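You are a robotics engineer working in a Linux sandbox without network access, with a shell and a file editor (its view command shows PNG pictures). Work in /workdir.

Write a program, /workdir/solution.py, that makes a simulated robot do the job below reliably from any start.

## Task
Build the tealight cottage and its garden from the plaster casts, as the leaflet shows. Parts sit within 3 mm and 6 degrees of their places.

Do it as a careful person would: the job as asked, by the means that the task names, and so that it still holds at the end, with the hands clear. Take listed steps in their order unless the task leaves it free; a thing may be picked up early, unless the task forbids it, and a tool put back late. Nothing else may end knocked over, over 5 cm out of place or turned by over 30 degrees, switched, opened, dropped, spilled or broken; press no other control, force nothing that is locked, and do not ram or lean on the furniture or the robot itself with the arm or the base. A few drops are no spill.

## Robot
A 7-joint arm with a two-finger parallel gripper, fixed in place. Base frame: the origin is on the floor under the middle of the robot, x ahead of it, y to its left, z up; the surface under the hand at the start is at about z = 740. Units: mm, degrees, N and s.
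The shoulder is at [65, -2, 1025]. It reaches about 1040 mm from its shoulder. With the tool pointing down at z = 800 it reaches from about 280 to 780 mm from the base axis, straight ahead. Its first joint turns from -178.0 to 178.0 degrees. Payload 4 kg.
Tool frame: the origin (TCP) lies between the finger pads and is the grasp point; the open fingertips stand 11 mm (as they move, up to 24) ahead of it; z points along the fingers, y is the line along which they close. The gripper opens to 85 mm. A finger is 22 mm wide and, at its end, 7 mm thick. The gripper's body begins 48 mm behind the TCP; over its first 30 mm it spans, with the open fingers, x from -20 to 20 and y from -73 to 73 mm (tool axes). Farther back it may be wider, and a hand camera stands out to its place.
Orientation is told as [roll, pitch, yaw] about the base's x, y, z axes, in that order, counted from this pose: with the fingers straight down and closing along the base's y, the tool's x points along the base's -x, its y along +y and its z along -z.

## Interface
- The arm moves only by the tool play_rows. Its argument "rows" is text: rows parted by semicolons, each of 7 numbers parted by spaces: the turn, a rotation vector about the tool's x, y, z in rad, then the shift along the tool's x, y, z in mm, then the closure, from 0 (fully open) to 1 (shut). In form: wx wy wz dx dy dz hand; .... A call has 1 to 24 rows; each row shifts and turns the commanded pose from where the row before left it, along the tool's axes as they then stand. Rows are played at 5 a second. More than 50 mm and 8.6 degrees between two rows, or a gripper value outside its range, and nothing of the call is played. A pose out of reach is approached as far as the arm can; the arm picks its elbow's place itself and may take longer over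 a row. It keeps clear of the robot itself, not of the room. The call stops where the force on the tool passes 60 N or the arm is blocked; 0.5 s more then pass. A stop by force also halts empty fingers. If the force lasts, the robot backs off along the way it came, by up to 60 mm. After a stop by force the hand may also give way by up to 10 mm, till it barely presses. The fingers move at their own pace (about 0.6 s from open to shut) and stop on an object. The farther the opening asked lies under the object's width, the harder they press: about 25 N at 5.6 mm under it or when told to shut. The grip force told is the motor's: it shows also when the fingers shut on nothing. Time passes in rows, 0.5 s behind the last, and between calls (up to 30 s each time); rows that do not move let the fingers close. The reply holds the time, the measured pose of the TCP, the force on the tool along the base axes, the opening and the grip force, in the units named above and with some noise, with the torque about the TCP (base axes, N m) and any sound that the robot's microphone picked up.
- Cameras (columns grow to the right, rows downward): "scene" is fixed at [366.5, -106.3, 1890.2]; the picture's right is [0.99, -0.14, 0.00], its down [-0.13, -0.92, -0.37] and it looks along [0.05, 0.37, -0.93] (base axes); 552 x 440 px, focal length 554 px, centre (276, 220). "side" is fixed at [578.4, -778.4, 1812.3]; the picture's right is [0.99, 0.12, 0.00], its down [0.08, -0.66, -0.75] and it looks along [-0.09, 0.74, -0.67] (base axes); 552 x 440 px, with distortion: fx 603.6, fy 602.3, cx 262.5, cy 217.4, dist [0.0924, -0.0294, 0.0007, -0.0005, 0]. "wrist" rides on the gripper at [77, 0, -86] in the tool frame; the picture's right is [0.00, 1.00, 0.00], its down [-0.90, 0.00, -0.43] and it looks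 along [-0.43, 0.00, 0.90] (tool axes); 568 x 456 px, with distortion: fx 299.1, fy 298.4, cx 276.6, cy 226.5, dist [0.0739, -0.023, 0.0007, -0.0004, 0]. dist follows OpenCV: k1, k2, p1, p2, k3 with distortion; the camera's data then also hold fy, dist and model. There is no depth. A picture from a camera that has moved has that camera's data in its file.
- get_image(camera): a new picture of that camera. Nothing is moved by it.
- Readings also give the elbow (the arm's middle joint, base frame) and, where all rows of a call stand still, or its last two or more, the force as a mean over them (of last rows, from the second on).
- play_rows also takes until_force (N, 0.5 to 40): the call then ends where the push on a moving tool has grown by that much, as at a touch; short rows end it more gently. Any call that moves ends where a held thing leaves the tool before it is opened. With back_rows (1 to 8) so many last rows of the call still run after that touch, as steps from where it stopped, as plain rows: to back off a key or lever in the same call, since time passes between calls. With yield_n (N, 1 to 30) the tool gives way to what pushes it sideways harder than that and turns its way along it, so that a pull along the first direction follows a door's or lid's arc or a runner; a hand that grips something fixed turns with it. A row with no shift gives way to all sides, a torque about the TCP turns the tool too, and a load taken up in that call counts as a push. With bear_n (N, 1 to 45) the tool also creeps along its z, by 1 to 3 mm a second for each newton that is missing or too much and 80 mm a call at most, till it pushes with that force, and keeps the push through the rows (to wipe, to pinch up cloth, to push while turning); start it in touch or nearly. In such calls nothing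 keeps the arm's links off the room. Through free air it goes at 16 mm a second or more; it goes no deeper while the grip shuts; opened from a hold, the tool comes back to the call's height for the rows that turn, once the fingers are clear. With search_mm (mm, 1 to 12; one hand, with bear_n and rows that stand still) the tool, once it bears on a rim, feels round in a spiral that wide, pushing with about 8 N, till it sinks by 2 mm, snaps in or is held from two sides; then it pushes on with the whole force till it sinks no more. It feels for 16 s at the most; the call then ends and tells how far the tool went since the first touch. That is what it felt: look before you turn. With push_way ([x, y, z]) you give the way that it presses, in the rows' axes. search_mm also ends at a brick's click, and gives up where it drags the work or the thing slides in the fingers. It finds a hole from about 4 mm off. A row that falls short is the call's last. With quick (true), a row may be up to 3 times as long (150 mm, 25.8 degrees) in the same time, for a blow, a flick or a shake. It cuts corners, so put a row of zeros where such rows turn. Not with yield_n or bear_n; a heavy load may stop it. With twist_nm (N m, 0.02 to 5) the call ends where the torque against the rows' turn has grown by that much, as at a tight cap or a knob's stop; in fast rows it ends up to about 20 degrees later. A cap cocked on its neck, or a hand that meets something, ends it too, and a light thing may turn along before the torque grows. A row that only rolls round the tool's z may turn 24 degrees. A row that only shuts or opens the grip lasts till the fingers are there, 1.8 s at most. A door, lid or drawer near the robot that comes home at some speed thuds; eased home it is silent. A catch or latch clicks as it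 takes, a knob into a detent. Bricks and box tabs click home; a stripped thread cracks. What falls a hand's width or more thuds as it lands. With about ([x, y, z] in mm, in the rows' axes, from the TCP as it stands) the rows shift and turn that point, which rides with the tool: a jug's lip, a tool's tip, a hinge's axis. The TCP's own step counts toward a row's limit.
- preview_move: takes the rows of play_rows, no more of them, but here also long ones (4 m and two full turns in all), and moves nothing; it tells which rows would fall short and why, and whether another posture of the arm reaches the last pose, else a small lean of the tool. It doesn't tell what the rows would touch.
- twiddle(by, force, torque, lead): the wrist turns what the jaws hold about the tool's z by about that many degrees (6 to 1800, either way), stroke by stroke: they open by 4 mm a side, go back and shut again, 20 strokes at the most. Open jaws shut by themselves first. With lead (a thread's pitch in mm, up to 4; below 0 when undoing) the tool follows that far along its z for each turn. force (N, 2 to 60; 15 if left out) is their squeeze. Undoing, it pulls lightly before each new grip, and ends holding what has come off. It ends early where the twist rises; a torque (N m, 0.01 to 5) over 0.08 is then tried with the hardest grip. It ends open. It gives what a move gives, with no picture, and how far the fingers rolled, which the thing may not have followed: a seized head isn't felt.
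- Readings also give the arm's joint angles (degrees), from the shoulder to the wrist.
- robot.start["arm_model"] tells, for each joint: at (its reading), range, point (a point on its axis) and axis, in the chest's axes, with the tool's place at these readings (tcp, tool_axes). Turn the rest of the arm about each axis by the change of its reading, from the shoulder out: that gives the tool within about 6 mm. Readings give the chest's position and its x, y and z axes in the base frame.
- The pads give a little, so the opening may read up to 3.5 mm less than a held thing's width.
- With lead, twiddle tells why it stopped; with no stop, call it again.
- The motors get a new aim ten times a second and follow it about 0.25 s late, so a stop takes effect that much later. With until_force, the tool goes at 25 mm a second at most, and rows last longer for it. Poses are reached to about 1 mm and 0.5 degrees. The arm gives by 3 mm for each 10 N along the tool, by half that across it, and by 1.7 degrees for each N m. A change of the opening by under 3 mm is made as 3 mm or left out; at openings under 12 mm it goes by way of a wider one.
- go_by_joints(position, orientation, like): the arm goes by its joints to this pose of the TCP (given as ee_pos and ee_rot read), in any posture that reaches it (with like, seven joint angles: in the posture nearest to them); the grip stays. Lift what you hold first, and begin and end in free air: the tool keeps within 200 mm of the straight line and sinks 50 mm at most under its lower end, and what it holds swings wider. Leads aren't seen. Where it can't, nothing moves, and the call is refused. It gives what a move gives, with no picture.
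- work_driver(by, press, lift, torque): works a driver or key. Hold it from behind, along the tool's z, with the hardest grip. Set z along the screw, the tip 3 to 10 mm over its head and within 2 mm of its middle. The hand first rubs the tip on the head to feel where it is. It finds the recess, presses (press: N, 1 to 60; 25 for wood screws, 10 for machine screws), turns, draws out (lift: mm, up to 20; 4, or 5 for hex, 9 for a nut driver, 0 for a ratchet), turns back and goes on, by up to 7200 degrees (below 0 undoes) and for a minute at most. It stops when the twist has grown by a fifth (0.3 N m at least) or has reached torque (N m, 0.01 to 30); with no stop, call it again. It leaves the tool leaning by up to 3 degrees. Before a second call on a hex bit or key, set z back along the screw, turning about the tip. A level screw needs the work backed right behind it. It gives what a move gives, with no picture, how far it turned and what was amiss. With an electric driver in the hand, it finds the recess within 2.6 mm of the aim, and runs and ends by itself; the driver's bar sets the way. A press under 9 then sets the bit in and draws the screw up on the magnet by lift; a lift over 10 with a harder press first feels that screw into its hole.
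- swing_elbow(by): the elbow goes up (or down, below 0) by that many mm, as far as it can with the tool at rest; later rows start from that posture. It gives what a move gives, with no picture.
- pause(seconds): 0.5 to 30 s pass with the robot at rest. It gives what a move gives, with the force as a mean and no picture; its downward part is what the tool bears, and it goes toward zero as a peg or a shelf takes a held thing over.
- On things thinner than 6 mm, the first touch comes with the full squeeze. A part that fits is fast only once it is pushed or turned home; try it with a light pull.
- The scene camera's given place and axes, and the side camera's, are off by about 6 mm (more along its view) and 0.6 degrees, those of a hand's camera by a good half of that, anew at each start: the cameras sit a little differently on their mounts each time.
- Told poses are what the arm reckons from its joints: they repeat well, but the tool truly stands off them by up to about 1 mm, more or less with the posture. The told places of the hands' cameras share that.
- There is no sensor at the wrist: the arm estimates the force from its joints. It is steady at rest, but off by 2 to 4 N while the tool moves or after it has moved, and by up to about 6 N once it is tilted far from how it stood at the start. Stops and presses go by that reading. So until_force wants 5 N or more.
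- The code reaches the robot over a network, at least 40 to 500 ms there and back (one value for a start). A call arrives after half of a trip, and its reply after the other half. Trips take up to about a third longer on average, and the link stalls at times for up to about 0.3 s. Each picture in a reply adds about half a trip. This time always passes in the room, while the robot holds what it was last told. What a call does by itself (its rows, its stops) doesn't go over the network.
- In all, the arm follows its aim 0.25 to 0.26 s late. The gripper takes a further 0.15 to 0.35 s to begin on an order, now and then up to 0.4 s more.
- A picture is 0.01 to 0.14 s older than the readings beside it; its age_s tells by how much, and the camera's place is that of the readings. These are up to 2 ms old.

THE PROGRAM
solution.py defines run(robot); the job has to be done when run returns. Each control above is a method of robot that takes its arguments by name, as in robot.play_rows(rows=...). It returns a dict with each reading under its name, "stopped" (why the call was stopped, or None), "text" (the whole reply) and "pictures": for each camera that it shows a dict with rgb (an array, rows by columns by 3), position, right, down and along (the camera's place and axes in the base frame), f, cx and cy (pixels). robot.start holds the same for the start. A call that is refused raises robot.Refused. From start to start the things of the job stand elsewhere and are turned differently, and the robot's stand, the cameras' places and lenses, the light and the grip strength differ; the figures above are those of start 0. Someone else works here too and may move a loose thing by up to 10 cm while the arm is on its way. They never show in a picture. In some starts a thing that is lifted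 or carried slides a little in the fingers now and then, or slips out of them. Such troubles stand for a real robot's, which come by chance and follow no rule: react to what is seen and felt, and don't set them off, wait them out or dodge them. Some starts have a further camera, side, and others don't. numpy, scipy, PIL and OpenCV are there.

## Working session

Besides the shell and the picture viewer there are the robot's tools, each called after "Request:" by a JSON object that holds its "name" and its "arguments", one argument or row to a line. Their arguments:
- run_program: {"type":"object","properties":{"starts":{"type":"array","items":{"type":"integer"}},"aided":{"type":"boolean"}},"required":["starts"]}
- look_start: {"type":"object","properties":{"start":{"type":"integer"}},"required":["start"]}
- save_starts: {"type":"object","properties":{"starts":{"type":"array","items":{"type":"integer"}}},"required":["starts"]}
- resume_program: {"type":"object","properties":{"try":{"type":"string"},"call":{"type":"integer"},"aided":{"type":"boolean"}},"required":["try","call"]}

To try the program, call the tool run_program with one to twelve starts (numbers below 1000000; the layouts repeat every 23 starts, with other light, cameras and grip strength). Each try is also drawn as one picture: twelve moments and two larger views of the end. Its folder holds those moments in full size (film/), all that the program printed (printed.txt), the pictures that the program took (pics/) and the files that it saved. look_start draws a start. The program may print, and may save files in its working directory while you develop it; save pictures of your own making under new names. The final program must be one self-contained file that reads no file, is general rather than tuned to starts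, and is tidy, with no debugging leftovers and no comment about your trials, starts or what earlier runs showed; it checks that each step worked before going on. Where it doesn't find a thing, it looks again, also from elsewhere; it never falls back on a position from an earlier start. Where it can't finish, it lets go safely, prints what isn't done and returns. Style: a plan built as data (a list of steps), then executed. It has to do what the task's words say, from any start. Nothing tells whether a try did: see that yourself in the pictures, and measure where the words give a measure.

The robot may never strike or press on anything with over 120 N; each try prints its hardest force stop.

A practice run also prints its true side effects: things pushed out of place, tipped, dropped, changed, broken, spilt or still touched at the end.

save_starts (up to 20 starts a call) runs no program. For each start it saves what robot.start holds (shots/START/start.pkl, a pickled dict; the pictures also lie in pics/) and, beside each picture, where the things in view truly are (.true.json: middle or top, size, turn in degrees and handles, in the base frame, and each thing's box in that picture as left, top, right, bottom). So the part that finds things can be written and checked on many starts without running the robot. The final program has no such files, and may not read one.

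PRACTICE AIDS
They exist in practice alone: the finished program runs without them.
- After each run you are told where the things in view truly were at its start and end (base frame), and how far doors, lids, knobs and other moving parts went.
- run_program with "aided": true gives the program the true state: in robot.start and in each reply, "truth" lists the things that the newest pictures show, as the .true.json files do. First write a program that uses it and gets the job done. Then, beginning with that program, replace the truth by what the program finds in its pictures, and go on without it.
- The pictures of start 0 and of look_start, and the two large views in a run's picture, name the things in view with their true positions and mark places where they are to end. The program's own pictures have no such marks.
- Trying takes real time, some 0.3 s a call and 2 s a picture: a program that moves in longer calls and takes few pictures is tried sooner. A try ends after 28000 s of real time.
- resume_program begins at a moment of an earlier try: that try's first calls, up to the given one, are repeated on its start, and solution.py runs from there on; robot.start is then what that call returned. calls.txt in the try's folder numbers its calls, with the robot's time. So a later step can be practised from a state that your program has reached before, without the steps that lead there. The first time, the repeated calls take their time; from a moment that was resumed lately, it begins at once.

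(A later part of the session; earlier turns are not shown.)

```bash
cd /workdir && cat src/c_kit.py src/d_hand.py
```

```text
# ---------------------------------------------------------------- the kit and the plan

TABLE = 740.0
ROUND = tuple(range(0, 360, 15))

# A way to hold a part: the axis along which the jaws close, the part's width there, the outline of
# the faces that the pads meet (in the other two axes), spots on them to aim at, a cost, and the
# least share of the largest possible contact that will do.
Grip = namedtuple("Grip", "axis width face spots cost least", defaults=[0.3])


def patch(u, v):
    (u0, u1), (v0, v1) = span(u), span(v)
    return [(u0, v0), (u1, v0), (u1, v1), (u0, v1)]


class Kind:
    """A sort of thing.

    `tint` is its colour beside the table's, `turns` are the turns about its z that leave it the same,
    and `twins` are poses with the same outline, which only a close look tells apart. `rests` are
    the poses in which it may be stood on the table for a new grasp, the upright one first.
    """

    def __init__(self, name, solids, tint, turns=(0, 180), twins=(), grips=(), rests=(np.eye(4),), shutters=(), **looks):
        self.name, self.shape, self.tint = name, Shape(solids, **looks), np.array(tint)
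        self.turns, self.twins, self.grips, self.rests, self.shutters = turns, twins, grips, rests, shutters


def wall(name, length, shutters):
    """A wall, with blue shutters at some distances from its middle."""
    grips = [Grip(1, 6.85, patch(length, (0, 55.4)), [(0, 46), (-14, 46), (14, 46), (-length / 2 + 9, 28), (length / 2 - 9, 28)], 0.0),
             Grip(0, length, patch(6.85, (0, 55.4)), [(0, 42), (0, 28)], 1.5, 0.12),
             Grip(2, 55.4, patch(length, 6.85), [(0, 0), (-length / 4, 0), (length / 4, 0)], 1.5, 0.12)]
    on_end = shift(z=length / 2) @ turn(y=90) @ shift(z=-27.7)
    return Kind(name, [box(length, 6.85, (0, 55.4))], (-0.43, 0.0, 0.2), grips=grips, rests=(np.eye(4), on_end),
                shutters=[(side * x, z) for side in (-1, 1) for x in shutters for z in range(23, 41, 2)])


def both_sides(solid):
    return [solid, solid.moved(turn(z=180))]


BASE = Kind("base", [box(200, 162, (0, 16)), lathe([(19.6, 10.2), (19.6, 16)], 0, 23, sides=36, hole=True)]
            + [box((x - 9.3, x + 9.3), (y - 9.3, y + 9.3), (7.2, 16), hole=True) for x in (-48, 48) for y in (-9, 55)]
            + [lathe([(11.5, 8.2), (11.5, 16)], x, -33, hole=True) for x in (-78, 78)]
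            + [box((x - 28.45, x + 28.45), (-70.85, -63.15), (8.2, 16), hole=True) for x in (-44, 44)],
            (-0.69, 0.3, 0.0), turns=(0,), twins=[turn(z=180)])
SLOTS = [shift(0, y, 8) for y in range(-100, 101, 40)]
RACK = Kind("rack", [box(100, 244, (2, 18))] + [box(100, (y - 4.6, y + 4.6), (8, 18), hole=True) for y in range(-100, 101, 40)],
            (-0.4, 0.0, -0.5), step=3.0)
TEALIGHT = Kind("tealight", [lathe([(19.1, 0), (19.1, 16.5)], sides=36), lathe([(2.4, 16.5), (4.6, 23.4), (0, 34)], sides=12)],
                (-0.31, 0.0, 0.33), turns=ROUND, step=3.0, grips=[Grip(1, 38.2, patch(9, (0, 16.5)), [(0, 12)], 0.0)])
POST = Kind("post", [box(17.8, 17.8, (0, 64.6)), box((5, 8.9), 8.2, (0, 64.6), hole=True), box(8.2, (5, 8.9), (0, 64.6), hole=True),
                     lathe([(2.9, 64.6), (2.9, 69.3), (1.75, 72)], sides=12)],
            (-0.4, 0.0, -0.6), turns=(0,), twins=[turn(z=a) for a in (90, 180, 270)], step=1.5,
            grips=[Grip(axis, 17.8, patch(17.8, (0, 64.6)), [(0, 52), (0, 43), (0, 33)], 0.0) for axis in (0, 1)])
SIDE_WALL = wall("side wall", 52.7, [9.6])
DOOR_WALL = wall("door wall", 84.5, [14.5, 33.5])
WINDOW_WALL = wall("window wall", 84.5, [7.6, 26.6])
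DOOR = [(x, z) for x in (-4, 0, 4) for z in range(13, 32, 3)]
GABLE = Kind("gable", [prism([(-46, 0), (46, 0), (46, 7.5), (8.5, 36.7), (-8.5, 36.7), (-46, 7.5)], 18),
                       lathe([(2.95, 36.7), (2.95, 56), (1.77, 59)], sides=12)]
             + both_sides(prism([(46, 0), (46, 7.5), (50.3, 12.6), (53.1, 10.2), (51.5, 0)], 18)), (-0.44, 0.0, 0.05),
             grips=[Grip(0, 18, [(-46, 0), (46, 0), (46, 7.5), (8.5, 36.7), (-8.5, 36.7), (-46, 7.5)], [(0, 22)], 0.0),
                    Grip(1, 5.9, patch(3, (39, 56)), [(0, 47)], 2.5)])
RIDGE = Kind("ridge", [box(123.6, 15.7, (0, 11.4))] + both_sides(lathe([(3.7, 0), (3.7, 11.4)], 48, sides=16, hole=True)),
             (-0.37, -0.03, -0.4), grips=[Grip(1, 15.7, patch(123.6, (0, 11.4)), [(0, 7)], 0.0),
                                        Grip(2, 11.4, patch(80, 15.7), [(0, 0)], 1.0)])
DORMER = [(-14, 9.5), (-3.3, 22.3), (12.5, 9.5)]
SLAB = Kind("slab", [box(123.5, 46, (4, 9.5)),
                     Solid([(x, y, z) for x in (-11, 11) for y, z in DORMER] + [(0, 0.2, 27), (0, 22.2, 9.5)])]
            + both_sides(box((32.5, 37.5), 35, (0, 4))), (-1.16, -0.24, -0.25), turns=(0,), twins=[turn(z=180)],
            grips=[Grip(0, 22, DORMER, [(-2, 15)], 0.0), Grip(1, 46, patch(123.5, (4, 9.5)), [(0, 7)], 0.5)])
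POT = Kind("chimney pot", [lathe([(7.45, 0), (7.45, 19.3)]), lathe([(9, 19.3), (9, 23.9)]),
                           lathe([(3.55, 0), (3.55, 19.3)], sides=16, hole=True), lathe([(3.55, 19.3), (3.55, 23.9)], sides=16, hole=True)],
           (-0.8, -0.12, -0.7), turns=ROUND, grips=[Grip(1, 18, patch(6, (19.3, 23.9)), [(0, 21.6)], 0.0)])
FENCE = Kind("fence", [box(56, 7, (0, 11))]
             + [Solid([(x + u, y, z) for u, z in [(-3.45, 11), (3.45, 11), (3.45, 28), (0, 32), (-3.45, 28)] for y in (-3, 3)])
                for x in range(-24, 25, 12)], (-0.35, 0.0, 0.2), step=1.5,
             grips=[Grip(1, 6, patch(56, (12, 29)), [(0, 22)], 0.0), Grip(0, 56, patch(6, (0, 28)), [(0, 22), (0, 8)], 0.5, 0.12)])
FIR = Kind("fir", [lathe([(10.9, 0), (10.9, 17.7)]), lathe([(12.2, 17.7), (15.2, 19.6), (10.3, 30.2)]),
                   lathe([(10.3, 30.2), (12.4, 32.2), (7.2, 42.5)]), lathe([(7.2, 42.5), (9, 44.5), (0, 60)])],
           (-0.32, 0.35, -0.9), turns=ROUND, matt=True, grips=[Grip(1, 30, patch(7, (17.6, 21.6)), [(0, 19.6)], 0.0)])
RACKED = [FENCE, SIDE_WALL, DOOR_WALL, WINDOW_WALL]
OUTERMOST = [SLAB, POT, FENCE, FIR]
PARTS = [TEALIGHT, POST, GABLE, RIDGE, SLAB, POT, FIR] + RACKED


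class Step:
    """One part to set: its place in the base's frame, how far it slides in, the earlier steps whose
    parts carry or guide it, and the direction that it comes from (in its own frame)."""

    def __init__(self, name, kind, place, depth, guides=(), way=UP):
        self.name, self.kind, self.place, self.depth, self.guides, self.way = name, kind, place, depth, guides, way


ROOF = shift(0, -46, 79.5) @ turn(x=38) @ shift(0, 23.9, -4)
BETWEEN_EAVE_AND_RIDGE = spin((-19, 0, 0)) @ UP
PLAN = [
    Step("tealight", TEALIGHT, flat(0, 23, 10.2, 0), 5.8),
    Step("front left post", POST, flat(-48, -9, 7.2, 0), 8.8),
    Step("front right post", POST, flat(48, -9, 7.2, 90), 8.8),
    Step("back right post", POST, flat(48, 55, 7.2, 180), 8.8),
    Step("back left post", POST, flat(-48, 55, 7.2, 270), 8.8),
    Step("window wall", WINDOW_WALL, flat(0, 55, 16, 0), 56, ("back left post", "back right post")),
    Step("left wall", SIDE_WALL, flat(-48, 23, 16, 90), 56, ("front left post", "back left post")),
    Step("right wall", SIDE_WALL, flat(48, 23, 16, 90), 56, ("front right post", "back right post")),
    Step("door wall", DOOR_WALL, flat(0, -9, 16, 0), 56, ("front left post", "front right post")),
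    Step("left gable", GABLE, flat(-48, 23, 72, 0), 7.2, ("front left post", "back left post")),
    Step("right gable", GABLE, flat(48, 23, 72, 0), 7.2, ("front right post", "back right post")),
    Step("ridge", RIDGE, flat(0, 23, 108.7, 0), 22.3, ("left gable", "right gable")),
    Step("back slab", SLAB, flat(0, 23, 0, 180) @ ROOF, 8, ("left gable", "right gable"), BETWEEN_EAVE_AND_RIDGE),
    Step("front slab", SLAB, flat(0, 23, 0, 0) @ ROOF, 8, ("left gable", "right gable"), BETWEEN_EAVE_AND_RIDGE),
    Step("left chimney pot", POT, flat(-48, 23, 120.2, 0), 11, ("left gable",)),
    Step("right chimney pot", POT, flat(48, 23, 120.2, 0), 11, ("right gable",)),
    Step("left fence", FENCE, flat(-44, -67, 8.2, 0), 7.8),
    Step("right fence", FENCE, flat(44, -67, 8.2, 0), 7.8),
    Step("left fir", FIR, flat(-78, -33, 8.2, 0), 7.8),
    Step("right fir", FIR, flat(78, -33, 8.2, 0), 7.8),
]
STEPS = {step.name: step for step in PLAN}
# ---------------------------------------------------------------- the hand and the arm

CAMERA_MOUNT = pose((76.6, 0, -86.4), spin((0, -25.5, 0)) @ spin((0, 0, 90)))
WIDEST = 85.0
PAD_WIDTH, PAD_LENGTH = 22.0, 37.3
SHIFT_STEP, TURN_STEP = 1.0, 0.5
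FIRM_SQUEEZE, HARD_SQUEEZE, WEAK_JAWS = 14.0, 28.0, 19.5


def fingertips(opening):
    """How far the fingertips stand ahead of the TCP; the fingers swing on links."""
    return np.sqrt(57.5 ** 2 - (opening / 2 - 5.7) ** 2) - 33.2


def link(a, b, radius, width):
    """A bar between two pivots in y and z."""
    angles = np.arange(8) * np.pi / 4
    return prism([(y + radius * np.cos(t), z + radius * np.sin(t)) for y, z in (a, b) for t in angles], width)


def pad_outline(opening):
    """A pad's face in the tool's x and z."""
    tip, edge = fingertips(opening), PAD_WIDTH / 2
    half = [(edge, tip - PAD_LENGTH), (edge, tip - 3.6), (edge - 1.1, tip - 1.1), (edge - 3.6, tip)]
    return np.array(half + [(-x, z) for x, z in half[::-1]])


@lru_cache(maxsize=None)
def hand_shape(opening):
    """The gripper at a whole-numbered opening, with its cameras and the wrist."""
    tip, y = fingertips(opening), opening / 2
    swing = 0.8 * (1 - opening / WIDEST)
    elbow = (30.6 + 31.5 * np.cos(swing) + 4.1 * np.sin(swing), -83.5 + 31.5 * np.sin(swing) - 4.1 * np.cos(swing))
    finger = [Solid([(x, y + thick, z) for x, z in pad_outline(opening) for thick in (0, 6.6)]),
              box(15, (y + 6.6, y + 13.5), (tip - 40, tip - 5)),
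              link((y + 8, tip - 44.5), (y + 24, tip - 51), 6.5, 28),
              link((y + 25.5, tip - 51), elbow, 7.5, 26),
              link((y + 8, tip - 44.5), (13.2, -77.5), 6.5, 39)]
    body = [prism([(-16, -50), (16, -50), (-43, -85), (43, -85), (-38, -108), (38, -108)], 36),
            lathe([(38, -105), (39, -262)], sides=12), lathe([(60, -258), (60, -360)], sides=12),
            box((-55, -30), 36, (-125, -86)), box((30, 82), 94, (-170, -144)), box((35, 70), 12, (-130, -102)),
            box(27, 27, (-28, -2)).moved(CAMERA_MOUNT)]
    return Shape(finger + [s.moved(turn(z=180)) for s in finger] + body, step=4.0)


@lru_cache(maxsize=None)
def finger_screen(opening):
    """The fingers, slightly enlarged, as they block the hand camera's view."""
    solids = hand_shape(opening).solids[:11]
    return Shape([Solid(s.points + 0.7 * np.sign(s.points - s.points.mean(0))) for s in solids])


# The stretch left in the arm, the wrist's distance from the first axis and its angle from straight ahead,
# the elbow's height, the wrist's bend (in all, and in the arm's plane) and the last joint's roll.
Posture = namedtuple("Posture", "slack radius swing elbow bend nod roll")


class Trouble(Exception):
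    """A step has gone wrong in a way that a fresh look and another attempt may mend; `thing` is the one at fault."""

    def __init__(self, words, thing=None):
        super().__init__(words)
        self.thing = thing


class Arm:
    """Moves the tool, and keeps its last measured pose."""

    def __init__(self, robot):
        self.robot = robot
        model = robot.start["arm_model"]
        joints = np.array(model["point"]) + robot.start["chest position"]
        self.shoulder = np.r_[joints[0, :2], joints[1, 2]]
        self.upper, self.fore = np.linalg.norm(joints[3] - joints[1]), np.linalg.norm(joints[5] - joints[3])
        self.wrist = np.linalg.norm(np.subtract(model["tcp"], model["point"][5]))
        self.correction = np.eye(4)
        self.bias = np.zeros(3)
        self.closure, self.strength = 0.0, np.inf
        self.note(robot.start)

    def note(self, reply):
        self.pose = pose(np.array(reply["ee_pos"]) + self.bias, from_euler(reply["ee_rot"]))
        self.opening, self.squeeze = reply["opening"], reply["finger_force"]
        self.force = np.array(reply["ft_force"])
        _, upright, swivel, _, _, bend, self.roll = reply["joint angles"]
        self.twisted = upright < -30 or abs(swivel) > 70 or bend < 5 or "near the robot" in (reply.get("stopped") or "")
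        self.elbow = reply["elbow"][2]

    def look(self):
        """A picture from the hand; it also tells the tool's pose more finely than the readings do."""
        view = View(self.robot.get_image(camera="wrist")["pictures"]["wrist"], self.correction)
        view.tool, view.opening = view.told @ inv(CAMERA_MOUNT), self.opening
        view.screens = [(finger_screen(int(round(self.opening))), view.tool)]
        self.bias = self.bias + view.tool[:3, 3] - self.pose[:3, 3]
        self.pose = view.tool
        return view

    def posture(self, T):
        """How the arm stands at some poses, with its elbow up."""
        T = np.asarray(T)
        z = T[..., :3, 2]
        span = T[..., :3, 3] - self.wrist * z - self.shoulder
        length = np.linalg.norm(span, axis=-1, keepdims=True)
        along = span / length
        above = unit(UP - along * along[..., 2:])
        cosine = np.clip((self.fore ** 2 + length ** 2 - self.upper ** 2) / (2 * self.fore * length), -1, 1)
        forearm = along * cosine - above * np.sqrt(1 - cosine ** 2)
        hinge = np.cross(forearm, z)
        straight = (forearm * z).sum(-1)
        return Posture(slack=self.upper + self.fore - length[..., 0],
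                       radius=np.linalg.norm(span[..., :2], axis=-1),
                       swing=np.degrees(np.abs(np.arctan2(span[..., 1], span[..., 0]))),
                       elbow=self.shoulder[2] + span[..., 2] - self.fore * forearm[..., 2],
                       bend=np.degrees(np.arccos(np.clip(straight, -1, 1))),
                       nod=np.degrees(np.arctan2((hinge * np.cross(above, along)).sum(-1), straight)),
                       roll=np.degrees(np.arctan2((hinge * T[..., :3, 0]).sum(-1), -(hinge * T[..., :3, 1]).sum(-1))))

    def strain(self, T):
        """How awkward poses are for the arm: 0 if easy, infinite if out of its reach or apt to flip the wrist."""
        slack, radius, swing, _, bend, nod, roll = self.posture(T)
        cost = (np.maximum(35 - slack, 0) / 30 + np.maximum(np.abs(roll) - 130, 0) / 30 + np.maximum(swing - 92, 0) / 12
                + np.maximum(bend - 100, 0) / 15 + np.maximum(32 - nod, 0) / 12)
        beyond = (slack < 7) | (slack > 460) | (radius < 130) | (swing > 118) | (bend > 113) | (nod < 12) | (np.abs(roll) > 165)
        return np.where(beyond, np.inf, cost)

    def polar(self, T, roll=None):
        """A pose as azimuth, radius, height, the tool's lean (two numbers) and its twist."""
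        v = T[:3, 3] - self.shoulder
        local = spin((0, 0, -heading(v))) @ T[:3, :3]
        tilt = unit(np.cross(-UP, local[:, 2])) * np.degrees(np.arccos(np.clip(-local[2, 2], -1, 1)))
        twist = heading((spin(-tilt) @ local)[:, 0])
        roll = float(self.posture(T).roll) if roll is None else roll
        return np.array([heading(v), np.hypot(*v[:2]), T[2, 3], tilt[0], tilt[1], roll + wrap(twist - roll)])

    def from_polar(self, q):
        around = spin((0, 0, q[0]))
        return pose(np.r_[self.shoulder[:2] + q[1] * around[:2, 0], q[2]],
                    around @ spin((q[3], q[4], 0)) @ spin((0, 0, q[5] + 180)) @ TOOL_DOWN)

    def arc(self, start, goal, roll=None, pace=1.0):
        """Poses round the robot from one pose to another, which keep the last joint within its range."""
        a, b = self.polar(start, roll), self.polar(goal)
        d = b - a
        distance = np.linalg.norm([np.radians(d[0]) * max(a[1], b[1]), d[1], d[2]])
        angle = abs(d[0] + d[5]) + 2 * np.hypot(d[3], d[4]) + abs(d[0]) * np.radians(max(np.hypot(*a[3:5]), np.hypot(*b[3:5])))
        return [self.from_polar(a + d * t) for t in eased(max(distance / 45, angle / 7.8) / pace)]

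    def within_reach(self, T):
        """The pose, drawn toward the robot and tipped outward as far as the arm's length and its wrist require."""
        inward = unit((self.shoulder - T[:3, 3]) * (1, 1, 0))
        for _ in range(4):
            slack, _, _, _, bend, _, _ = self.posture(T)
            T = shift(*inward * max(9 - slack, 0)) @ about(T[:3, 3], 0.6 * max(bend - 114, 0) * np.cross(UP, inward)) @ T
        return T

    def rows(self, start, poses):
        """The text of the rows; what rounding takes from one row is given to the next."""
        rows = []
        for T in poses:
            d = offset(start, T)
            way, turned = d[:3].round(1), np.radians(d[3:]).round(3)
            start = start @ nudge(np.r_[way, np.degrees(turned)])
            rows.append("%.3f %.3f %.3f %.1f %.1f %.1f %.3f" % (*turned, *way, self.closure))
        return ";".join(rows)

    def play(self, poses, rest=0, **options):
        """Runs through poses and stands still for some rows. Returns why the arm stopped early, if it did."""
        start = self.pose
        poses = list(poses) + [(list(poses) or [start])[-1]] * rest
        for chunk in np.array_split(np.arange(len(poses)), -(-len(poses) // 24)):
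            part = [poses[i] for i in chunk]
            reply = self.robot.play_rows(rows=self.rows(start, part), **options)
            self.note(reply)
            start = part[-1]
            if reply["stopped"]:
                return reply["stopped"]
            if not options and self.short_of(start):
                self.raise_elbow()
                self.note(self.robot.play_rows(rows=self.rows(self.pose, line(self.pose, start, 15)[:24])))
                if self.short_of(start):
                    return "fell short"
        return None

    def short_of(self, goal):
        miss = offset(goal, self.pose)
        return np.linalg.norm(miss[:3]) > 12 or np.linalg.norm(miss[3:]) > 4

    def move(self, poses, rest=1, **options):
        stopped = self.play(poses, rest, **options)
        if stopped:
            raise Trouble(f"the arm stopped: {stopped}")

    def nearest(self, goal, points, weights, way):
        """The arm moves by whole steps only. This is the pose among them that best brings some points on the
        tool onto the lines through their goals; a slight lean makes up for a fraction of a step."""
        now, wanted = euler(self.pose), apply(goal, points)
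        steps = np.round(wrap(euler(goal) - now) / TURN_STEP) + list(itertools.product(range(-2, 3), repeat=3))
        options = []
        for angles in now + TURN_STEP * steps:
            T = pose(self.pose[:3, 3], from_euler(angles))
            needed = np.average(wanted - apply(T, points), axis=0, weights=weights)
            T = shift(*np.round(needed / SHIFT_STEP) * SHIFT_STEP) @ T
            options.append((stray(T, goal, points, weights, way) ** 2 + (0.12 * np.linalg.norm(offset(goal, T)[3:])) ** 2, T))
        return min(options, key=lambda option: option[0])[1]

    def jaws(self, opening):
        self.closure = float(np.clip(1 - opening / WIDEST, 0, 1))
        self.play([], rest=1)
        self.play([], rest=1)

    def gauge_strength(self):
        """Shuts the empty jaws to learn how strong they are."""
        self.jaws(0)
        self.strength = self.squeeze
        self.jaws(WIDEST)

    def grip(self, width):
        """Closes on a part. Strong jaws would crush plaster: they touch it first and then tighten by steps,
        and start over if the squeeze has turned out hard."""
        if self.strength < WEAK_JAWS:
            return self.jaws(0)
        for attempt in range(4):
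            if attempt:
                self.jaws(width + 3)
            for under in (0.8, 2.4, 4.0, 5.6, width):
                self.jaws(width - under)
                if self.squeeze > FIRM_SQUEEZE:
                    break
            if self.squeeze < HARD_SQUEEZE or not self.holds(width):
                return

    @property
    def carries(self):
        return self.squeeze > FIRM_SQUEEZE / 3 and self.opening > 2

    def holds(self, width):
        return self.carries and abs(self.opening + 1 - width) < 4

    def raise_elbow(self):
        """The elbow drifts sideways as the arm moves; this puts it back up."""
        sag = float(self.posture(self.pose).elbow - self.elbow)
        if sag > 8:
            self.note(self.robot.swing_elbow(by=round(sag) + 10))
            trace("elbow", round(sag), round(float(self.posture(self.pose).elbow - self.elbow)))

    def unwind(self):
        """Brings an arm that has got into a twisted posture back to a plain one, high over the table."""
        azimuth = np.clip(self.polar(self.pose)[0], -75, 75)
        for radius in (480, 400, 560, 480):
            T = self.from_polar([azimuth, radius, 1120, 0, 0, 0])
            with contextlib.suppress(self.robot.Refused):
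                return self.note(self.robot.go_by_joints(position=T[:3, 3].tolist(), orientation=euler(T).tolist(),
                                                         like=[azimuth, 20, 0, 75, 0, 85, 0]))
            self.raise_elbow()
            self.play(self.arc(self.pose, T, self.roll)[:6], rest=1)
        raise Trouble("the arm is stuck in its posture")


def euler(T):
    return Rotation.from_matrix(T[:3, :3] @ TOOL_DOWN).as_euler("xyz", degrees=True)


def from_euler(angles):
    return Rotation.from_euler("xyz", angles, degrees=True).as_matrix() @ TOOL_DOWN


def stray(T, goal, points, weights, way):
    """How far some points on the tool lie beside the lines through their goals, as a root mean square."""
    beside = np.cross(apply(T, points) - apply(goal, points), way)
    return np.sqrt(np.average((beside ** 2).sum(1), weights=weights))


def line(start, goal, step=25.0):
    d = offset(start, goal)
    rows = max(np.linalg.norm(d[:3]) / step, np.linalg.norm(d[3:]) / 6)
    return [start @ nudge(d * t) for t in eased(rows)] if rows > 0.01 else []


def eased(rows):
    """Shares of a way, row by row, that start and end softly; no step is longer than 1 / rows."""
    count = int(np.ceil(rows))
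    steps = np.ones(max(count, 1)) if count < 2 else np.r_[0.3, 0.7, np.ones(count - 2), 0.65, 0.35, 0.1]
    return np.cumsum(steps) / steps.sum()
```

```bash
cd /workdir && cat src/e_find.py src/e_stray.py
```

```text
# ---------------------------------------------------------------- finding things on the table

CELL = 2.0
LOOSE_HEIGHT = 72.0
TINT_SPREAD = np.array([0.25, 0.15, 0.5])
LEAFLET_PROFILE = [(-3, 0), (125, 265), (300, 265), (300, 0)]


class Thing:
    """Something in the room: one of the kit's kinds, or clutter (kind None) that only has to be avoided."""

    def __init__(self, kind, T, shape=None):
        self.kind, self.T, self.shape = kind, T, shape or kind.shape

    @property
    def centre(self):
        return apply(self.T, self.shape.centre)

    @property
    def body(self):
        return self.shape, self.T

    @property
    def top(self):
        return apply(self.T, self.shape.corners)[:, 2].max()

    def underlies(self, point):
        """Whether a point lies over it, or nearly."""
        return (np.abs(apply(inv(self.T), point)[:2]) < self.shape.corners.max(0)[:2] + 10).all()


def tints(rgb):
    """Per pixel, on log scales: blue against red, green against both, and brightness."""
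    r, g, b = np.log(cv2.GaussianBlur(rgb.astype(np.float32), (0, 0), 0.7) + 6).transpose(2, 0, 1)
    return np.dstack([b - r, g - (r + b) / 2, (r + g + b) / 3])


def table_tint(views):
    """The colour of the table top, which is the bluest large area in the pictures."""
    values = np.vstack([tints(view.rgb)[::4, ::4].reshape(-1, 3) for view in views])
    return np.median(values[values[:, 0] > np.percentile(values[:, 0], 92) - 0.12], axis=0)


def is_table(tint):
    """For tints taken relative to the table's."""
    return np.hypot(np.minimum(tint[..., 0], tint[..., 0] / 2), 1.3 * tint[..., 1]) < 0.165


def without_specks(mask, least):
    _, labels, stats, _ = cv2.connectedComponentsWithStats(mask.astype(np.uint8), connectivity=4)
    return mask & (stats[:, cv2.CC_STAT_AREA] >= least)[labels]


def table_outline(view):
    """The table's rough outline, from a fixed camera's picture."""
    top = is_table(tints(view.rgb) - table_tint([view]))
    top = without_specks(cv2.morphologyEx(top.astype(np.uint8), cv2.MORPH_OPEN, np.ones((5, 5))) > 0, 1500)
    return cv2.convexHull(view.on_level(np.argwhere(top)[::5, ::-1], TABLE)[:, :2].astype(np.float32))


def grown(mask, cells):
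    return cv2.dilate(mask.astype(np.uint8), np.ones((2 * cells + 1, 2 * cells + 1))) > 0


def cast_on_table(eye, points):
    """Where the lines from an eye through points meet the table."""
    return eye[:2] + (points[:, :2] - eye[:2]) * (eye[2] - TABLE) / np.maximum(eye[2] - points[:, 2:], 20)


def hand_mask(view):
    shape, tool = view.screens[0]
    mask = paint(np.zeros(view.rgb.shape[:2], np.uint8), [view.project(apply(tool, s.points)) for s in shape.solids], 1)
    return grown(mask, 7)


class Chart:
    """Pictures laid flat on the table. In each layer, 1 is covered by something, -1 bare and 0 unknown."""

    def __init__(self, views, table):
        reach = np.vstack([view.eye[:2] + 1.1 * (view.eye[2] - TABLE) * np.array([[-1], [1]]) for view in views])
        self.origin = reach.min(0)
        cells = np.stack(np.meshgrid(*(np.arange(a, b, CELL) for a, b in zip(self.origin, reach.max(0)))), axis=-1)
        points = np.dstack([cells, np.full(cells.shape[:2], TABLE)])
        self.eyes, self.layers, self.tints = [view.eye for view in views], [], []
        self.bare = np.zeros(cells.shape[:2], bool)
        for view in views:
            pixels = view.project(points)
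            tint = view.sample(tints(view.rgb) - table.astype(np.float32), pixels)
            seen = view.within(pixels, 2) & (view.sample(hand_mask(view).astype(np.uint8), pixels) == 0)
            bare = without_specks(seen & is_table(tint), 300 / CELL ** 2)
            tint[..., 2] -= np.median(tint[bare, 2]) if bare.any() else 0
            self.layers.append(np.where(bare, -1, seen).astype(np.int8))
            self.tints.append(tint.astype(np.float16))
            self.bare |= seen & ~grown(without_specks(seen & ~bare, 80 / CELL ** 2), 1)
        self.top = cv2.convexHull(np.argwhere(cv2.erode(self.bare.astype(np.uint8), np.ones((7, 7))))[:, ::-1])[:, 0]
        inside = paint(np.zeros(self.bare.shape, np.uint8), [self.top], 1)
        for layer in self.layers:
            layer *= inside.astype(np.int8)

    def cells(self, xy):
        return (np.asarray(xy)[..., :2] - self.origin) / CELL

    def shadow(self, k, shape, T):
        return [self.cells(cast_on_table(self.eyes[k], apply(T, s.points))) for s in shape.material]

    def explain(self, thing):
        """Takes a thing's outline out of each layer."""
        for k, layer in enumerate(self.layers):
            mask = paint(np.zeros(layer.shape, np.uint8), self.shadow(k, *thing.body), 1)
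            layer[grown(mask, 2) & (layer > 0)] = 0
        foot = paint(np.zeros(self.bare.shape, np.uint8), [self.cells(apply(thing.T, thing.shape.corners))], 1)
        self.bare |= grown(foot, 3)

    def blobs(self):
        """The patches of table that no picture shows bare, the largest first, as lists of cells."""
        covered = ((np.array(self.layers) > 0).any(axis=0) & ~self.bare).astype(np.uint8)
        count, labels = cv2.connectedComponents(cv2.morphologyEx(covered, cv2.MORPH_OPEN, np.ones((3, 3))), connectivity=4)
        cells = np.argwhere(labels)
        found = [cells[labels[tuple(cells.T)] == k][:, ::-1] for k in range(1, count)]
        return sorted((b for b in found if len(b) * CELL ** 2 > 90), key=len, reverse=True)

    def oddness(self, blob, kind):
        """How far a blob's colour lies from that of a kind: about 1 at the most for such a thing."""
        x, y = blob.T
        tint = np.median(np.vstack([t[y, x][layer[y, x] > 0] for t, layer in zip(self.tints, self.layers)]).astype(float), axis=0)
        return (((tint - kind.tint) / TINT_SPREAD) ** 2).sum() / 8.75

    def match(self, blob, shape, T):
        """Slides a posed shape over a blob: how well its outline agrees at best (-1 to 1), and its pose there."""
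        low, high = blob.min(0), blob.max(0)
        middle = (low + high) // 2
        play = np.maximum((high - low - np.ptp(apply(T, shape.corners)[:, :2], axis=0) / CELL) // 2, 0).astype(int) + 4
        T = shift(*(self.origin + middle * CELL), TABLE) @ T
        agreed = known = 0.0
        for k, layer in enumerate(self.layers):
            if layer[blob[:, 1], blob[:, 0]].mean() > 0.3:
                outlines = self.shadow(k, shape, T)
                corner = np.floor(np.vstack(outlines).min(0)).astype(int) - 4
                size = np.ceil(np.vstack(outlines).max(0)).astype(int) + 5 - corner
                inner = paint(np.zeros(size[::-1], np.uint8), [o - corner for o in outlines], 1)
                outer = cv2.dilate(inner, np.ones((7, 7))).astype(np.float32)
                window = cv2.warpAffine(layer.astype(np.int16), np.c_[np.eye(2), play - corner].astype(float),
                                        tuple(map(int, size + 2 * play)), flags=cv2.INTER_NEAREST).astype(np.float32)
                agreed = agreed + cv2.matchTemplate(window, 2 * inner - outer, cv2.TM_CCORR)
                known = known + cv2.matchTemplate(0.85 * np.abs(window) + 0.15, outer, cv2.TM_CCORR)
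        if np.isscalar(known):
            return -1.0, T
        y, x = np.unravel_index(np.argmax(agreed / known), known.shape)
        return float((agreed / known)[y, x]), shift(*(CELL * (np.array([x, y]) - play))) @ T

    def recognise(self, blob, kind):
        """How well a blob reads as an upright thing of this kind, and the thing."""
        odd, foot = self.oddness(blob, kind), cv2.contourArea(cv2.convexHull(kind.shape.corners[:, :2].astype(np.float32)))
        if odd > 1 or not 0.2 * foot < len(blob) * CELL ** 2 < 2 * foot + 6000:
            return 0.0, None
        yaws = cv2.minAreaRect(blob)[2] + np.arange(0, 1 if kind.turns is ROUND else 180, 15)
        score, T = max((self.match(blob, kind.shape, turn(z=yaw)) for yaw in yaws), key=lambda match: match[0])
        return score - 0.35 * odd, Thing(kind, T)

    def patches_like(self, kinds):
        """The places of the blobs that have the colour of one of these kinds."""
        return [np.r_[self.origin + CELL * blob.mean(0), TABLE] for blob in self.blobs()
                if any(self.oddness(blob, kind) < 1 for kind in kinds)]

    def find(self, wanted, credible=bool):
        """Finds credible things of the wanted kinds (listed as often as they occur), the surest first."""
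        wanted, found = list(wanted), []
        for _ in range(2):
            readings = [(*self.recognise(blob, kind), n) for n, blob in enumerate(self.blobs()) for kind in set(wanted)]
            taken = set()
            for merit, thing, n in sorted(readings, key=lambda r: -r[0]):
                if merit > 0.55 and n not in taken and thing.kind in wanted and credible(thing):
                    taken.add(n)
                    wanted.remove(thing.kind)
                    found.append(thing)
                    self.explain(thing)
            if not taken:
                break
        return found

    def leaflet(self, robot):
        """The leaflet's stand, if it shows: a very large patch with a straight edge toward the robot."""
        for blob in self.blobs()[:1]:
            if len(blob) * CELL ** 2 > 45000:
                rim = self.origin + CELL * blob[grown(self.bare, 1)[blob[:, 1], blob[:, 0]]]
                lines = []
                for yaw in heading(rim.mean(0) - robot[:2]) + np.arange(-55, 55, 0.5):
                    back, along = (rim @ spin((0, 0, yaw))[:2, :2]).T
                    steps = np.round(back / 4)
                    values, counts = np.unique(steps, return_counts=True)
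                    front = 4 * values[counts.argmax()]
                    lines.append((counts.max(), yaw, front, along[np.abs(back - front) < 6]))
                _, yaw, front, along = max(lines, key=lambda line: line[0])
                points = [(front + back, end, z) for end in (along.min(), along.max()) for back, z in LEAFLET_PROFILE]
                thing = Thing(None, flat(0, 0, TABLE, yaw), Shape([Solid(points)]))
                self.explain(thing)
                return [thing]
        return []

    def clutter(self):
        """Whatever else covers the table, as boxes to keep clear of."""
        things = []
        for blob in self.blobs():
            middle, size, yaw = cv2.minAreaRect(blob)
            place = flat(*(self.origin + CELL * np.array(middle)), TABLE, yaw)
            things.append(Thing(None, place, Shape([box(*(CELL * np.array(size) + 2), (0, LOOSE_HEIGHT))])))
        return things


Sighting = namedtuple("Sighting", "support T evidence")


def locate(kind, T, views, sigmas, others=(), reaches=(6, 4, 2.5, 2, 2), axes=None):
    """Refines a pose by edges. The sigmas hold for motions in `axes`, by default upright at the thing's middle."""
    frame = shift(*apply(T, kind.shape.centre)) if axes is None else axes
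    local = inv(frame) @ T
    fit = fit_edges(lambda d: [(view, view.T, kind.shape, frame @ nudge(d) @ local, others) for view in views], sigmas, reaches=reaches)
    return Sighting(fit.support, frame @ nudge(fit.values) @ local, fit.evidence)


def lookalikes(kind, T):
    """A part's pose, followed by those in which it has the same outline."""
    middle = shift(*kind.shape.centre)
    return [T] + [T @ middle @ twin @ inv(middle) for twin in kind.twins]


def lengthwise(kind, T, views, others, reach):
    """A long part's sides match at any shift along them. This is the pose along it at which its ends show best."""
    way = unit(max(T[:3, :3].T * np.ptp(kind.shape.corners, axis=0)[:, None] * (1, 1, 0), key=np.linalg.norm))
    steps = np.arange(-reach, reach, 0.25)[:, None]
    return shift(*way * steps[sum(view.scan(kind.shape, T, way[None], steps, others)[0] for view in views).argmax()]) @ T


def lattice(xs, zs):
    return np.array(list(itertools.product(xs, zs)), float)


def slips(view, shape, hold, pivot, downs, others):
    """Searches the plane of the pads for a held part, which may have slid and may have swung about a pivot.

    It slides most easily downward; `downs` are the angles to the tool's z that this has had since the grasp.
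    Yields three motions in the tool's frame, with their merits: none, the best such slide, and the best of all.
    """
    def merits(angle, steps, coarse):
        swung = view.tool @ about(pivot, (0, angle, 0))
        clarity = view.scan(shape, swung @ hold, swung[:3, :3].T[::2], steps, others, coarse)[0] / weight
        far, way = np.hypot(*steps.T), wrap(np.degrees(np.arctan2(*steps.T)), 180)
        aside = far * np.sin(np.radians(np.abs(way - np.clip(way, min(downs), max(downs)))))
        return clarity - 0.002 * far - 0.012 * aside - 0.004 * abs(angle)

    def best(angles, steps):
        table = np.array([merits(angle, steps, False) for angle in angles])
        i, k = np.unravel_index(table.argmax(), table.shape)
        return merits(angles[i], steps[[k]], True)[0], about(pivot, (0, angles[i], 0)) @ shift(steps[k, 0], 0, steps[k, 1])

    weight = max(view.scan(shape, view.tool @ hold, view.tool[:3, :3].T[::2], np.zeros((1, 2)), others)[1], 3)
    yield best([0], np.zeros((1, 2)))
    ways = np.radians(np.linspace(min(downs), max(downs), int(np.ptp(downs) / 5) + 1))
    yield best([0], np.array([(far * np.sin(way), far * np.cos(way)) for way in ways for far in np.arange(-6, 24, 0.25)]))
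    angles, steps, found = np.arange(-36, 37, 1.5), lattice(range(-8, 9), range(-8, 25)), []
    table = np.array([merits(angle, steps, True) for angle in angles])
    for _ in range(5):
        i, k = np.unravel_index(table.argmax(), table.shape)
        table[np.ix_(np.abs(angles - angles[i]) < 2, np.linalg.norm(steps - steps[k], axis=1) < 1.5)] = -1
        found.append(best(angles[i] + np.arange(-1, 1.1, 0.5), steps[k] + lattice(*[np.arange(-1, 1.1, 0.25)] * 2)))
    yield max(found, key=lambda slip: slip[0])


def paintwork(wall, spots, views, others):
    """The tints that show at some spots (x and z) on a wall."""
    values = [np.zeros(3)]
    for view in views:
        eye = apply(inv(wall.T), view.eye)
        points = apply(wall.T, [(x, 3.5 * np.sign(eye[1]), z) for x, z in spots])
        pixels = view.project(points)
        shown = view.within(pixels, 3) & (abs(unit(eye)[1]) > 0.2)
        for shape, T in list(others) + view.screens:
            shown &= ~shape.hides(apply(inv(T), view.eye), apply(inv(T), points))
        values += list(view.sample(tints(view.rgb), pixels[None])[0, shown])
    return np.array(values)


def has_red_door(wall, views, others):
    return np.median(paintwork(wall, DOOR, views, others)[:, 1]) < -0.04


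def racked_parts(rack, views, wanted):
    """The parts of the wanted kinds that stand or lean in the rack.

    The two long walls share one outline. A short wall fits onto one end of it, so it has to fit clearly better.
    """
    odds = {FENCE: 0.0, SIDE_WALL: 0.0, WINDOW_WALL: 0.05}
    kinds = [kind for kind in odds if kind in wanted or kind is WINDOW_WALL and DOOR_WALL in wanted]
    found = {}
    for n in list(range(len(SLOTS))) * 2:
        found.pop(n, None)
        place, others = rack.T @ SLOTS[n], [t.body for t in (rack, *found.values())]
        fits = []
        for kind, tilt in itertools.product(kinds, (0, -11, 11)):
            middle = place @ about((0, 0, 5), (tilt, 0, 0))
            for T in [lengthwise(kind, middle, views, others, 45)] + [middle] * (tilt == 0):
                fit = locate(kind, T, views, [4, 0.7, 0, 2 * bool(tilt), 0, 0.7], others, (6, 3, 2), axes=place)
                fits.append((fit.support + odds[kind] - 0.1 * bool(tilt), Thing(kind, fit.T)))
        support, thing = max(fits, key=lambda fit: fit[0])
        trace("slot", n, thing.kind.name, np.round([f[0] for f in fits], 2), offset(place, thing.T).round(1))
        if support > 0.65:
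            found[n] = thing
    for thing in found.values():
        if thing.kind is WINDOW_WALL and has_red_door(thing, views, [t.body for t in (rack, *found.values()) if t is not thing]):
            thing.kind = DOOR_WALL
    return list(found.values())


def calibrate(far, near, guess):
    """Fits the base and the hand camera's mount together. Returns (support, base pose, camera correction)."""
    results = []
    for T in (guess, guess @ BASE.twins[0]):
        def scenes(views):
            return lambda d: [(view, view.told @ nudge(d[6:]), BASE.shape, T @ nudge(d[:6]), ()) for view in views]
        sigmas = [8, 8, 0, 0, 0, 4, 4, 4, 4, 0.4, 0.4, 0.4]
        fit = fit_edges(scenes(far), sigmas, reaches=(10, 7, 4))
        fit = fit_edges(scenes(far + near), sigmas, fit.values, reaches=(8, 6, 4, 3))
        fit = fit_edges(scenes(near), sigmas, fit.values, reaches=(3, 2, 2))
        results.append((fit.support, T @ nudge(fit.values[:6]), nudge(fit.values[6:])))
    return max(results, key=lambda r: r[0])
# ---------------------------------------------------------------- finding parts that have fallen

SEARCH_REACH = 130.0
DICE = np.random.default_rng(0)


def silhouette(view, hulls):
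    """The pixels that some convex sets of points cover; what reaches behind the camera is cut off."""
    mask = np.zeros(view.rgb.shape[:2], np.uint8)
    for hull in hulls:
        local = apply(inv(view.T), hull)
        if local[:, 2].min() < 30 < local[:, 2].max():
            local = np.linspace(local[:, None], local[None], 30).reshape(-1, 3)
        if local[:, 2].max() > 30:
            paint(mask, [view.pixels(local[local[:, 2] >= 30])], 1)
    return mask > 0


def strangeness(view, kind, known, table, outline):
    """Per pixel: 1 where something unknown has the colour of a kind, below 0 where the table, the base or the
    rack seems to lie bare, and 0 where it can't be told."""
    tint = tints(view.rgb) - table
    hidden = grown(~silhouette(view, [np.c_[outline[:, 0], np.full(len(outline), TABLE)]]), 8)
    marks = 1.0 * ((((tint - kind.tint) / TINT_SPREAD)[..., :2] ** 2).sum(-1) < 4)
    for thing in known:
        covered = silhouette(view, [apply(thing.T, solid.points) for solid in thing.shape.material])
        if thing.kind in (BASE, RACK) and covered.any():
            odd = tint - np.median(tint[covered], axis=0)
            marks[without_specks(covered & (odd[..., 0] > -0.07) & (np.abs(odd[..., 1]) < 0.1) & (odd[..., 2] < 0.3), 200)] = -0.3
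            hidden |= grown(covered, 2) & grown(~covered, 2)
        else:
            hidden |= grown(covered, 2)
    marks[without_specks(is_table(tint), 200)] = -1
    marks[hidden] = np.minimum(marks[hidden], 0) / 3
    return cv2.GaussianBlur((marks * ~hand_mask(view)).astype(np.float32), (0, 0), 1.5)


@lru_cache(maxsize=None)
def skin(shape):
    """Points spread evenly over a shape's surface (about its centre), with their normals scaled to their areas."""
    triangles = np.vstack([s.points[s.hull.simplices] for s in shape.material])
    normals = np.vstack([s.hull.equations[:, :3] for s in shape.material])
    areas = np.linalg.norm(np.cross(triangles[:, 1] - triangles[:, 0], triangles[:, 2] - triangles[:, 0]), axis=1) / 2
    picks = DICE.choice(len(areas), 4000, p=areas / areas.sum())
    points, normals = np.einsum("nk,nkd->nd", DICE.dirichlet([1, 1, 1], 4000), triangles[picks]), normals[picks]
    outer = ~np.any([s.depth(points + 0.1 * normals) > 0 for s in shape.material], axis=0)
    keys = np.c_[np.floor(points / np.sqrt(areas.sum() / 110)), np.round(normals)][outer]
    groups = np.unique(keys + 0.0, axis=0, return_inverse=True)[1].ravel() == np.arange(len(np.unique(keys + 0.0, axis=0)))[:, None]
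    return groups @ points[outer] / groups.sum(1)[:, None] - shape.centre, groups @ normals[outer] * areas.sum() / 4000


def cover(shape, centres, rotations, views, marks):
    """For many poses of a shape: the sum of the marks in its outlines and the outlines' area, in mm²."""
    points, normals = (a @ rotations.transpose(0, 2, 1) for a in skin(shape))
    points = points + centres[:, None]
    total = area = 0.0
    for view, mark in zip(views, marks):
        pixels = view.project(points)
        shown = np.abs((normals * unit(view.eye - centres)[:, None]).sum(-1)) / 2
        total = total + (shown * view.sample(mark, pixels) * view.within(pixels)).sum(1)
        area = area + shown.sum(1)
    return total - 0.1 * area * np.maximum(TABLE - 1 - points[..., 2].min(1), 0), area


def edge_distances(view, mark):
    """How far each pixel lies from an edge of the marked area: a picture for each direction, one below the other."""
    near = grown(mark > 0.4, 4)
    return np.vstack([cv2.distanceTransform((~(near & (ridge > 0.25))).astype(np.uint8), cv2.DIST_L2, 3)
                      for ridge in np.split(view.ridges, DIRECTIONS)]).clip(0, 100)


def contour(shape, centres, rotations, views, distances, reach):
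    """For many poses of a shape: how well its edges lie on those of the pictures, from 0 to 1."""
    points, tangents, n1, n2, crease = shape.marks
    some = np.linspace(0, len(points) - 1, min(len(points), int(240 - 160 * crease.mean()))).astype(int)
    points, tangents, n1, n2 = (a[some] @ rotations.transpose(0, 2, 1) for a in (points - shape.centre, tangents, n1, n2))
    points, met, shown = points + centres[:, None], 0.0, 1e-6
    for view, distance in zip(views, distances):
        a, b = ((n * (view.eye - centres)[:, None]).sum(-1) > 0 for n in (n1, n2))
        poses, picks = np.nonzero((a != b) | a & crease[some] & (not shape.matt))
        pixels = view.project(points[poses, picks])
        way = view.project(points[poses, picks] + tangents[poses, picks]) - pixels
        weights = np.linalg.norm(way, axis=1) * view.within(pixels)
        x, y = np.clip(pixels + 0.5, 0, view.size - 1).astype(int).T
        layer = np.round(np.arctan2(-way[:, 0], way[:, 1]) / np.pi * DIRECTIONS).astype(int) % DIRECTIONS
        met = met + np.bincount(poses, weights / (1 + (distance[y + layer * view.size[1], x] / reach) ** 2), len(centres))
        shown = shown + np.bincount(poses, weights, len(centres))
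    return met / shown


def likely_poses(shape, place, views, marks):
    """Poses about a place that fill the marks and meet their edges, found by a swarm of random climbs."""
    def merit(centres, rotations, reach):
        total, area = cover(shape, centres, rotations, views, marks)
        return total / (area + usual_area) + contour(shape, centres, rotations, views, distances, reach)

    usual_area = len(views) * np.linalg.norm(skin(shape)[1], axis=1).sum() / 4
    distances = [edge_distances(view, mark) for view, mark in zip(views, marks)]
    steps = np.arange(-SEARCH_REACH, SEARCH_REACH, 4)
    cells = np.stack(np.meshgrid(place[0] + steps, place[1] + steps, TABLE + np.arange(3, 145, 4)), axis=-1)
    cells = cells.reshape(len(steps), -1, 3)
    shown = np.array([view.sample(mark, view.project(cells)) * view.within(view.project(cells)) for view, mark in zip(views, marks)])
    cells = cells[(shown.sum(0) > 1.2) & (shown.min(0) > -0.7)]
    if not len(cells):
        return []
    centres = cells[DICE.integers(len(cells), size=3000)]
    rotations = Rotation.from_quat(DICE.normal(size=(3000, 4))).as_matrix()
    for count, rounds, stride, reach in ((3000, 2, 0.4, 8), (1000, 10, 0.25, 6), (350, 25, 0.14, 4), (100, 40, 0.06, 2.5)):
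        merits = merit(centres, rotations, reach)
        best = np.argsort(-merits)[:count]
        centres, rotations, merits = centres[best], rotations[best], merits[best]
        for _ in range(rounds):
            moves = DICE.normal(size=(count, 6)) * DICE.uniform(0, stride, (count, 1))
            trial = centres + moves[:, :3] * shape.radius * 0.6, Rotation.from_rotvec(moves[:, 3:]).as_matrix() @ rotations
            new = merit(*trial, reach)
            better = new > merits
            centres[better], rotations[better], merits[better] = trial[0][better], trial[1][better], new[better]
    poses = []
    for k in np.argsort(-merits):
        T = pose(centres[k], rotations[k]) @ shift(*-shape.centre)
        if all(cKDTree(apply(other, shape.corners)).query(apply(T, shape.corners))[0].max() > 3.5 for other in poses):
            poses.append(T)
    return poses[:12]


def settled(shape, T, known):
    """A pose, brought to rest on the table, the base or the rack where it nearly does so."""
    normals = Solid(shape.corners).planes[:, :3] @ T[:3, :3].T
    down = normals[normals[:, 2].argmin()]
    if down[2] < -np.cos(max(np.radians(2.5), 1.5 / shape.radius)):
        T = about(apply(T, shape.centre), np.degrees(np.cross(UP, down))) @ T
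    tops = [thing.top for thing in known if thing.kind in (BASE, RACK) and thing.underlies(apply(T, shape.centre))]
    gap = min(apply(T, shape.corners)[:, 2].min() - np.r_[TABLE, tops], key=abs)
    return shift(z=-gap * (abs(gap) < 1.7)) @ T


def right_way_round(thing, views, others):
    """Settles what a part's outline leaves open. A wall's shutters tell which wall it is and where its top is."""
    def turned(angle):
        return thing.T @ about(thing.shape.centre, (0, angle, 0))

    if thing.kind.turns is ROUND:
        return Thing(thing.kind, thing.T @ turn(z=heading(thing.T[2])))
    if thing.kind is RIDGE and lean(thing.T) > 90:
        return Thing(RIDGE, turned(180))
    if thing.kind is SIDE_WALL:
        readings = [Thing(SIDE_WALL, turned(angle)) for angle in (0, 90, 180, 270)]
    elif thing.kind.shutters:
        readings = [Thing(kind, turned(angle)) for kind in (DOOR_WALL, WINDOW_WALL) for angle in (0, 180)]
    else:
        return thing
    trace("blue", [round(paintwork(wall, wall.kind.shutters, views, others)[:, 0].mean(), 2) for wall in readings])
    return max(readings, key=lambda wall: paintwork(wall, wall.kind.shutters, views, others)[:, 0].mean())


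def find_fallen(kind, place, views, known, table, outline):
    """Searches close pictures of a place for a part in any pose. Returns it, or None."""
    marks = [strangeness(view, kind, known, table, outline) for view in views]
    others, fits = [thing.body for thing in known if thing.kind], []
    for T in likely_poses(kind.shape, place, views, marks):
        fit = locate(kind, T, views, [4, 4, 4, 8, 8, 8], others, (7, 5, 3, 2, 2))
        total, area = cover(kind.shape, apply(fit.T, [kind.shape.centre]), fit.T[None, :3, :3], views, marks)
        trace("fallen", kind.name, round(fit.support, 2), round(fit.evidence), (total / area).round(2), apply(fit.T, kind.shape.centre).round(1), fit.T[2, :3].round(2))
        if total[0] > 0.1 * area[0] and fit.support > 0.55:
            fits.append(fit)
    if not fits:
        return None
    best = locate(kind, settled(kind.shape, surest(fits).T, known), views, [2, 2, 0, 0, 0, 3], others, (4, 2.5, 2))
    trace("found", kind.name, round(best.support, 2), apply(best.T, kind.shape.centre).round(1), best.T[2, :3].round(2), show=(views[-1], kind.shape, best.T, others))
    return right_way_round(Thing(kind, best.T), views, others)
```

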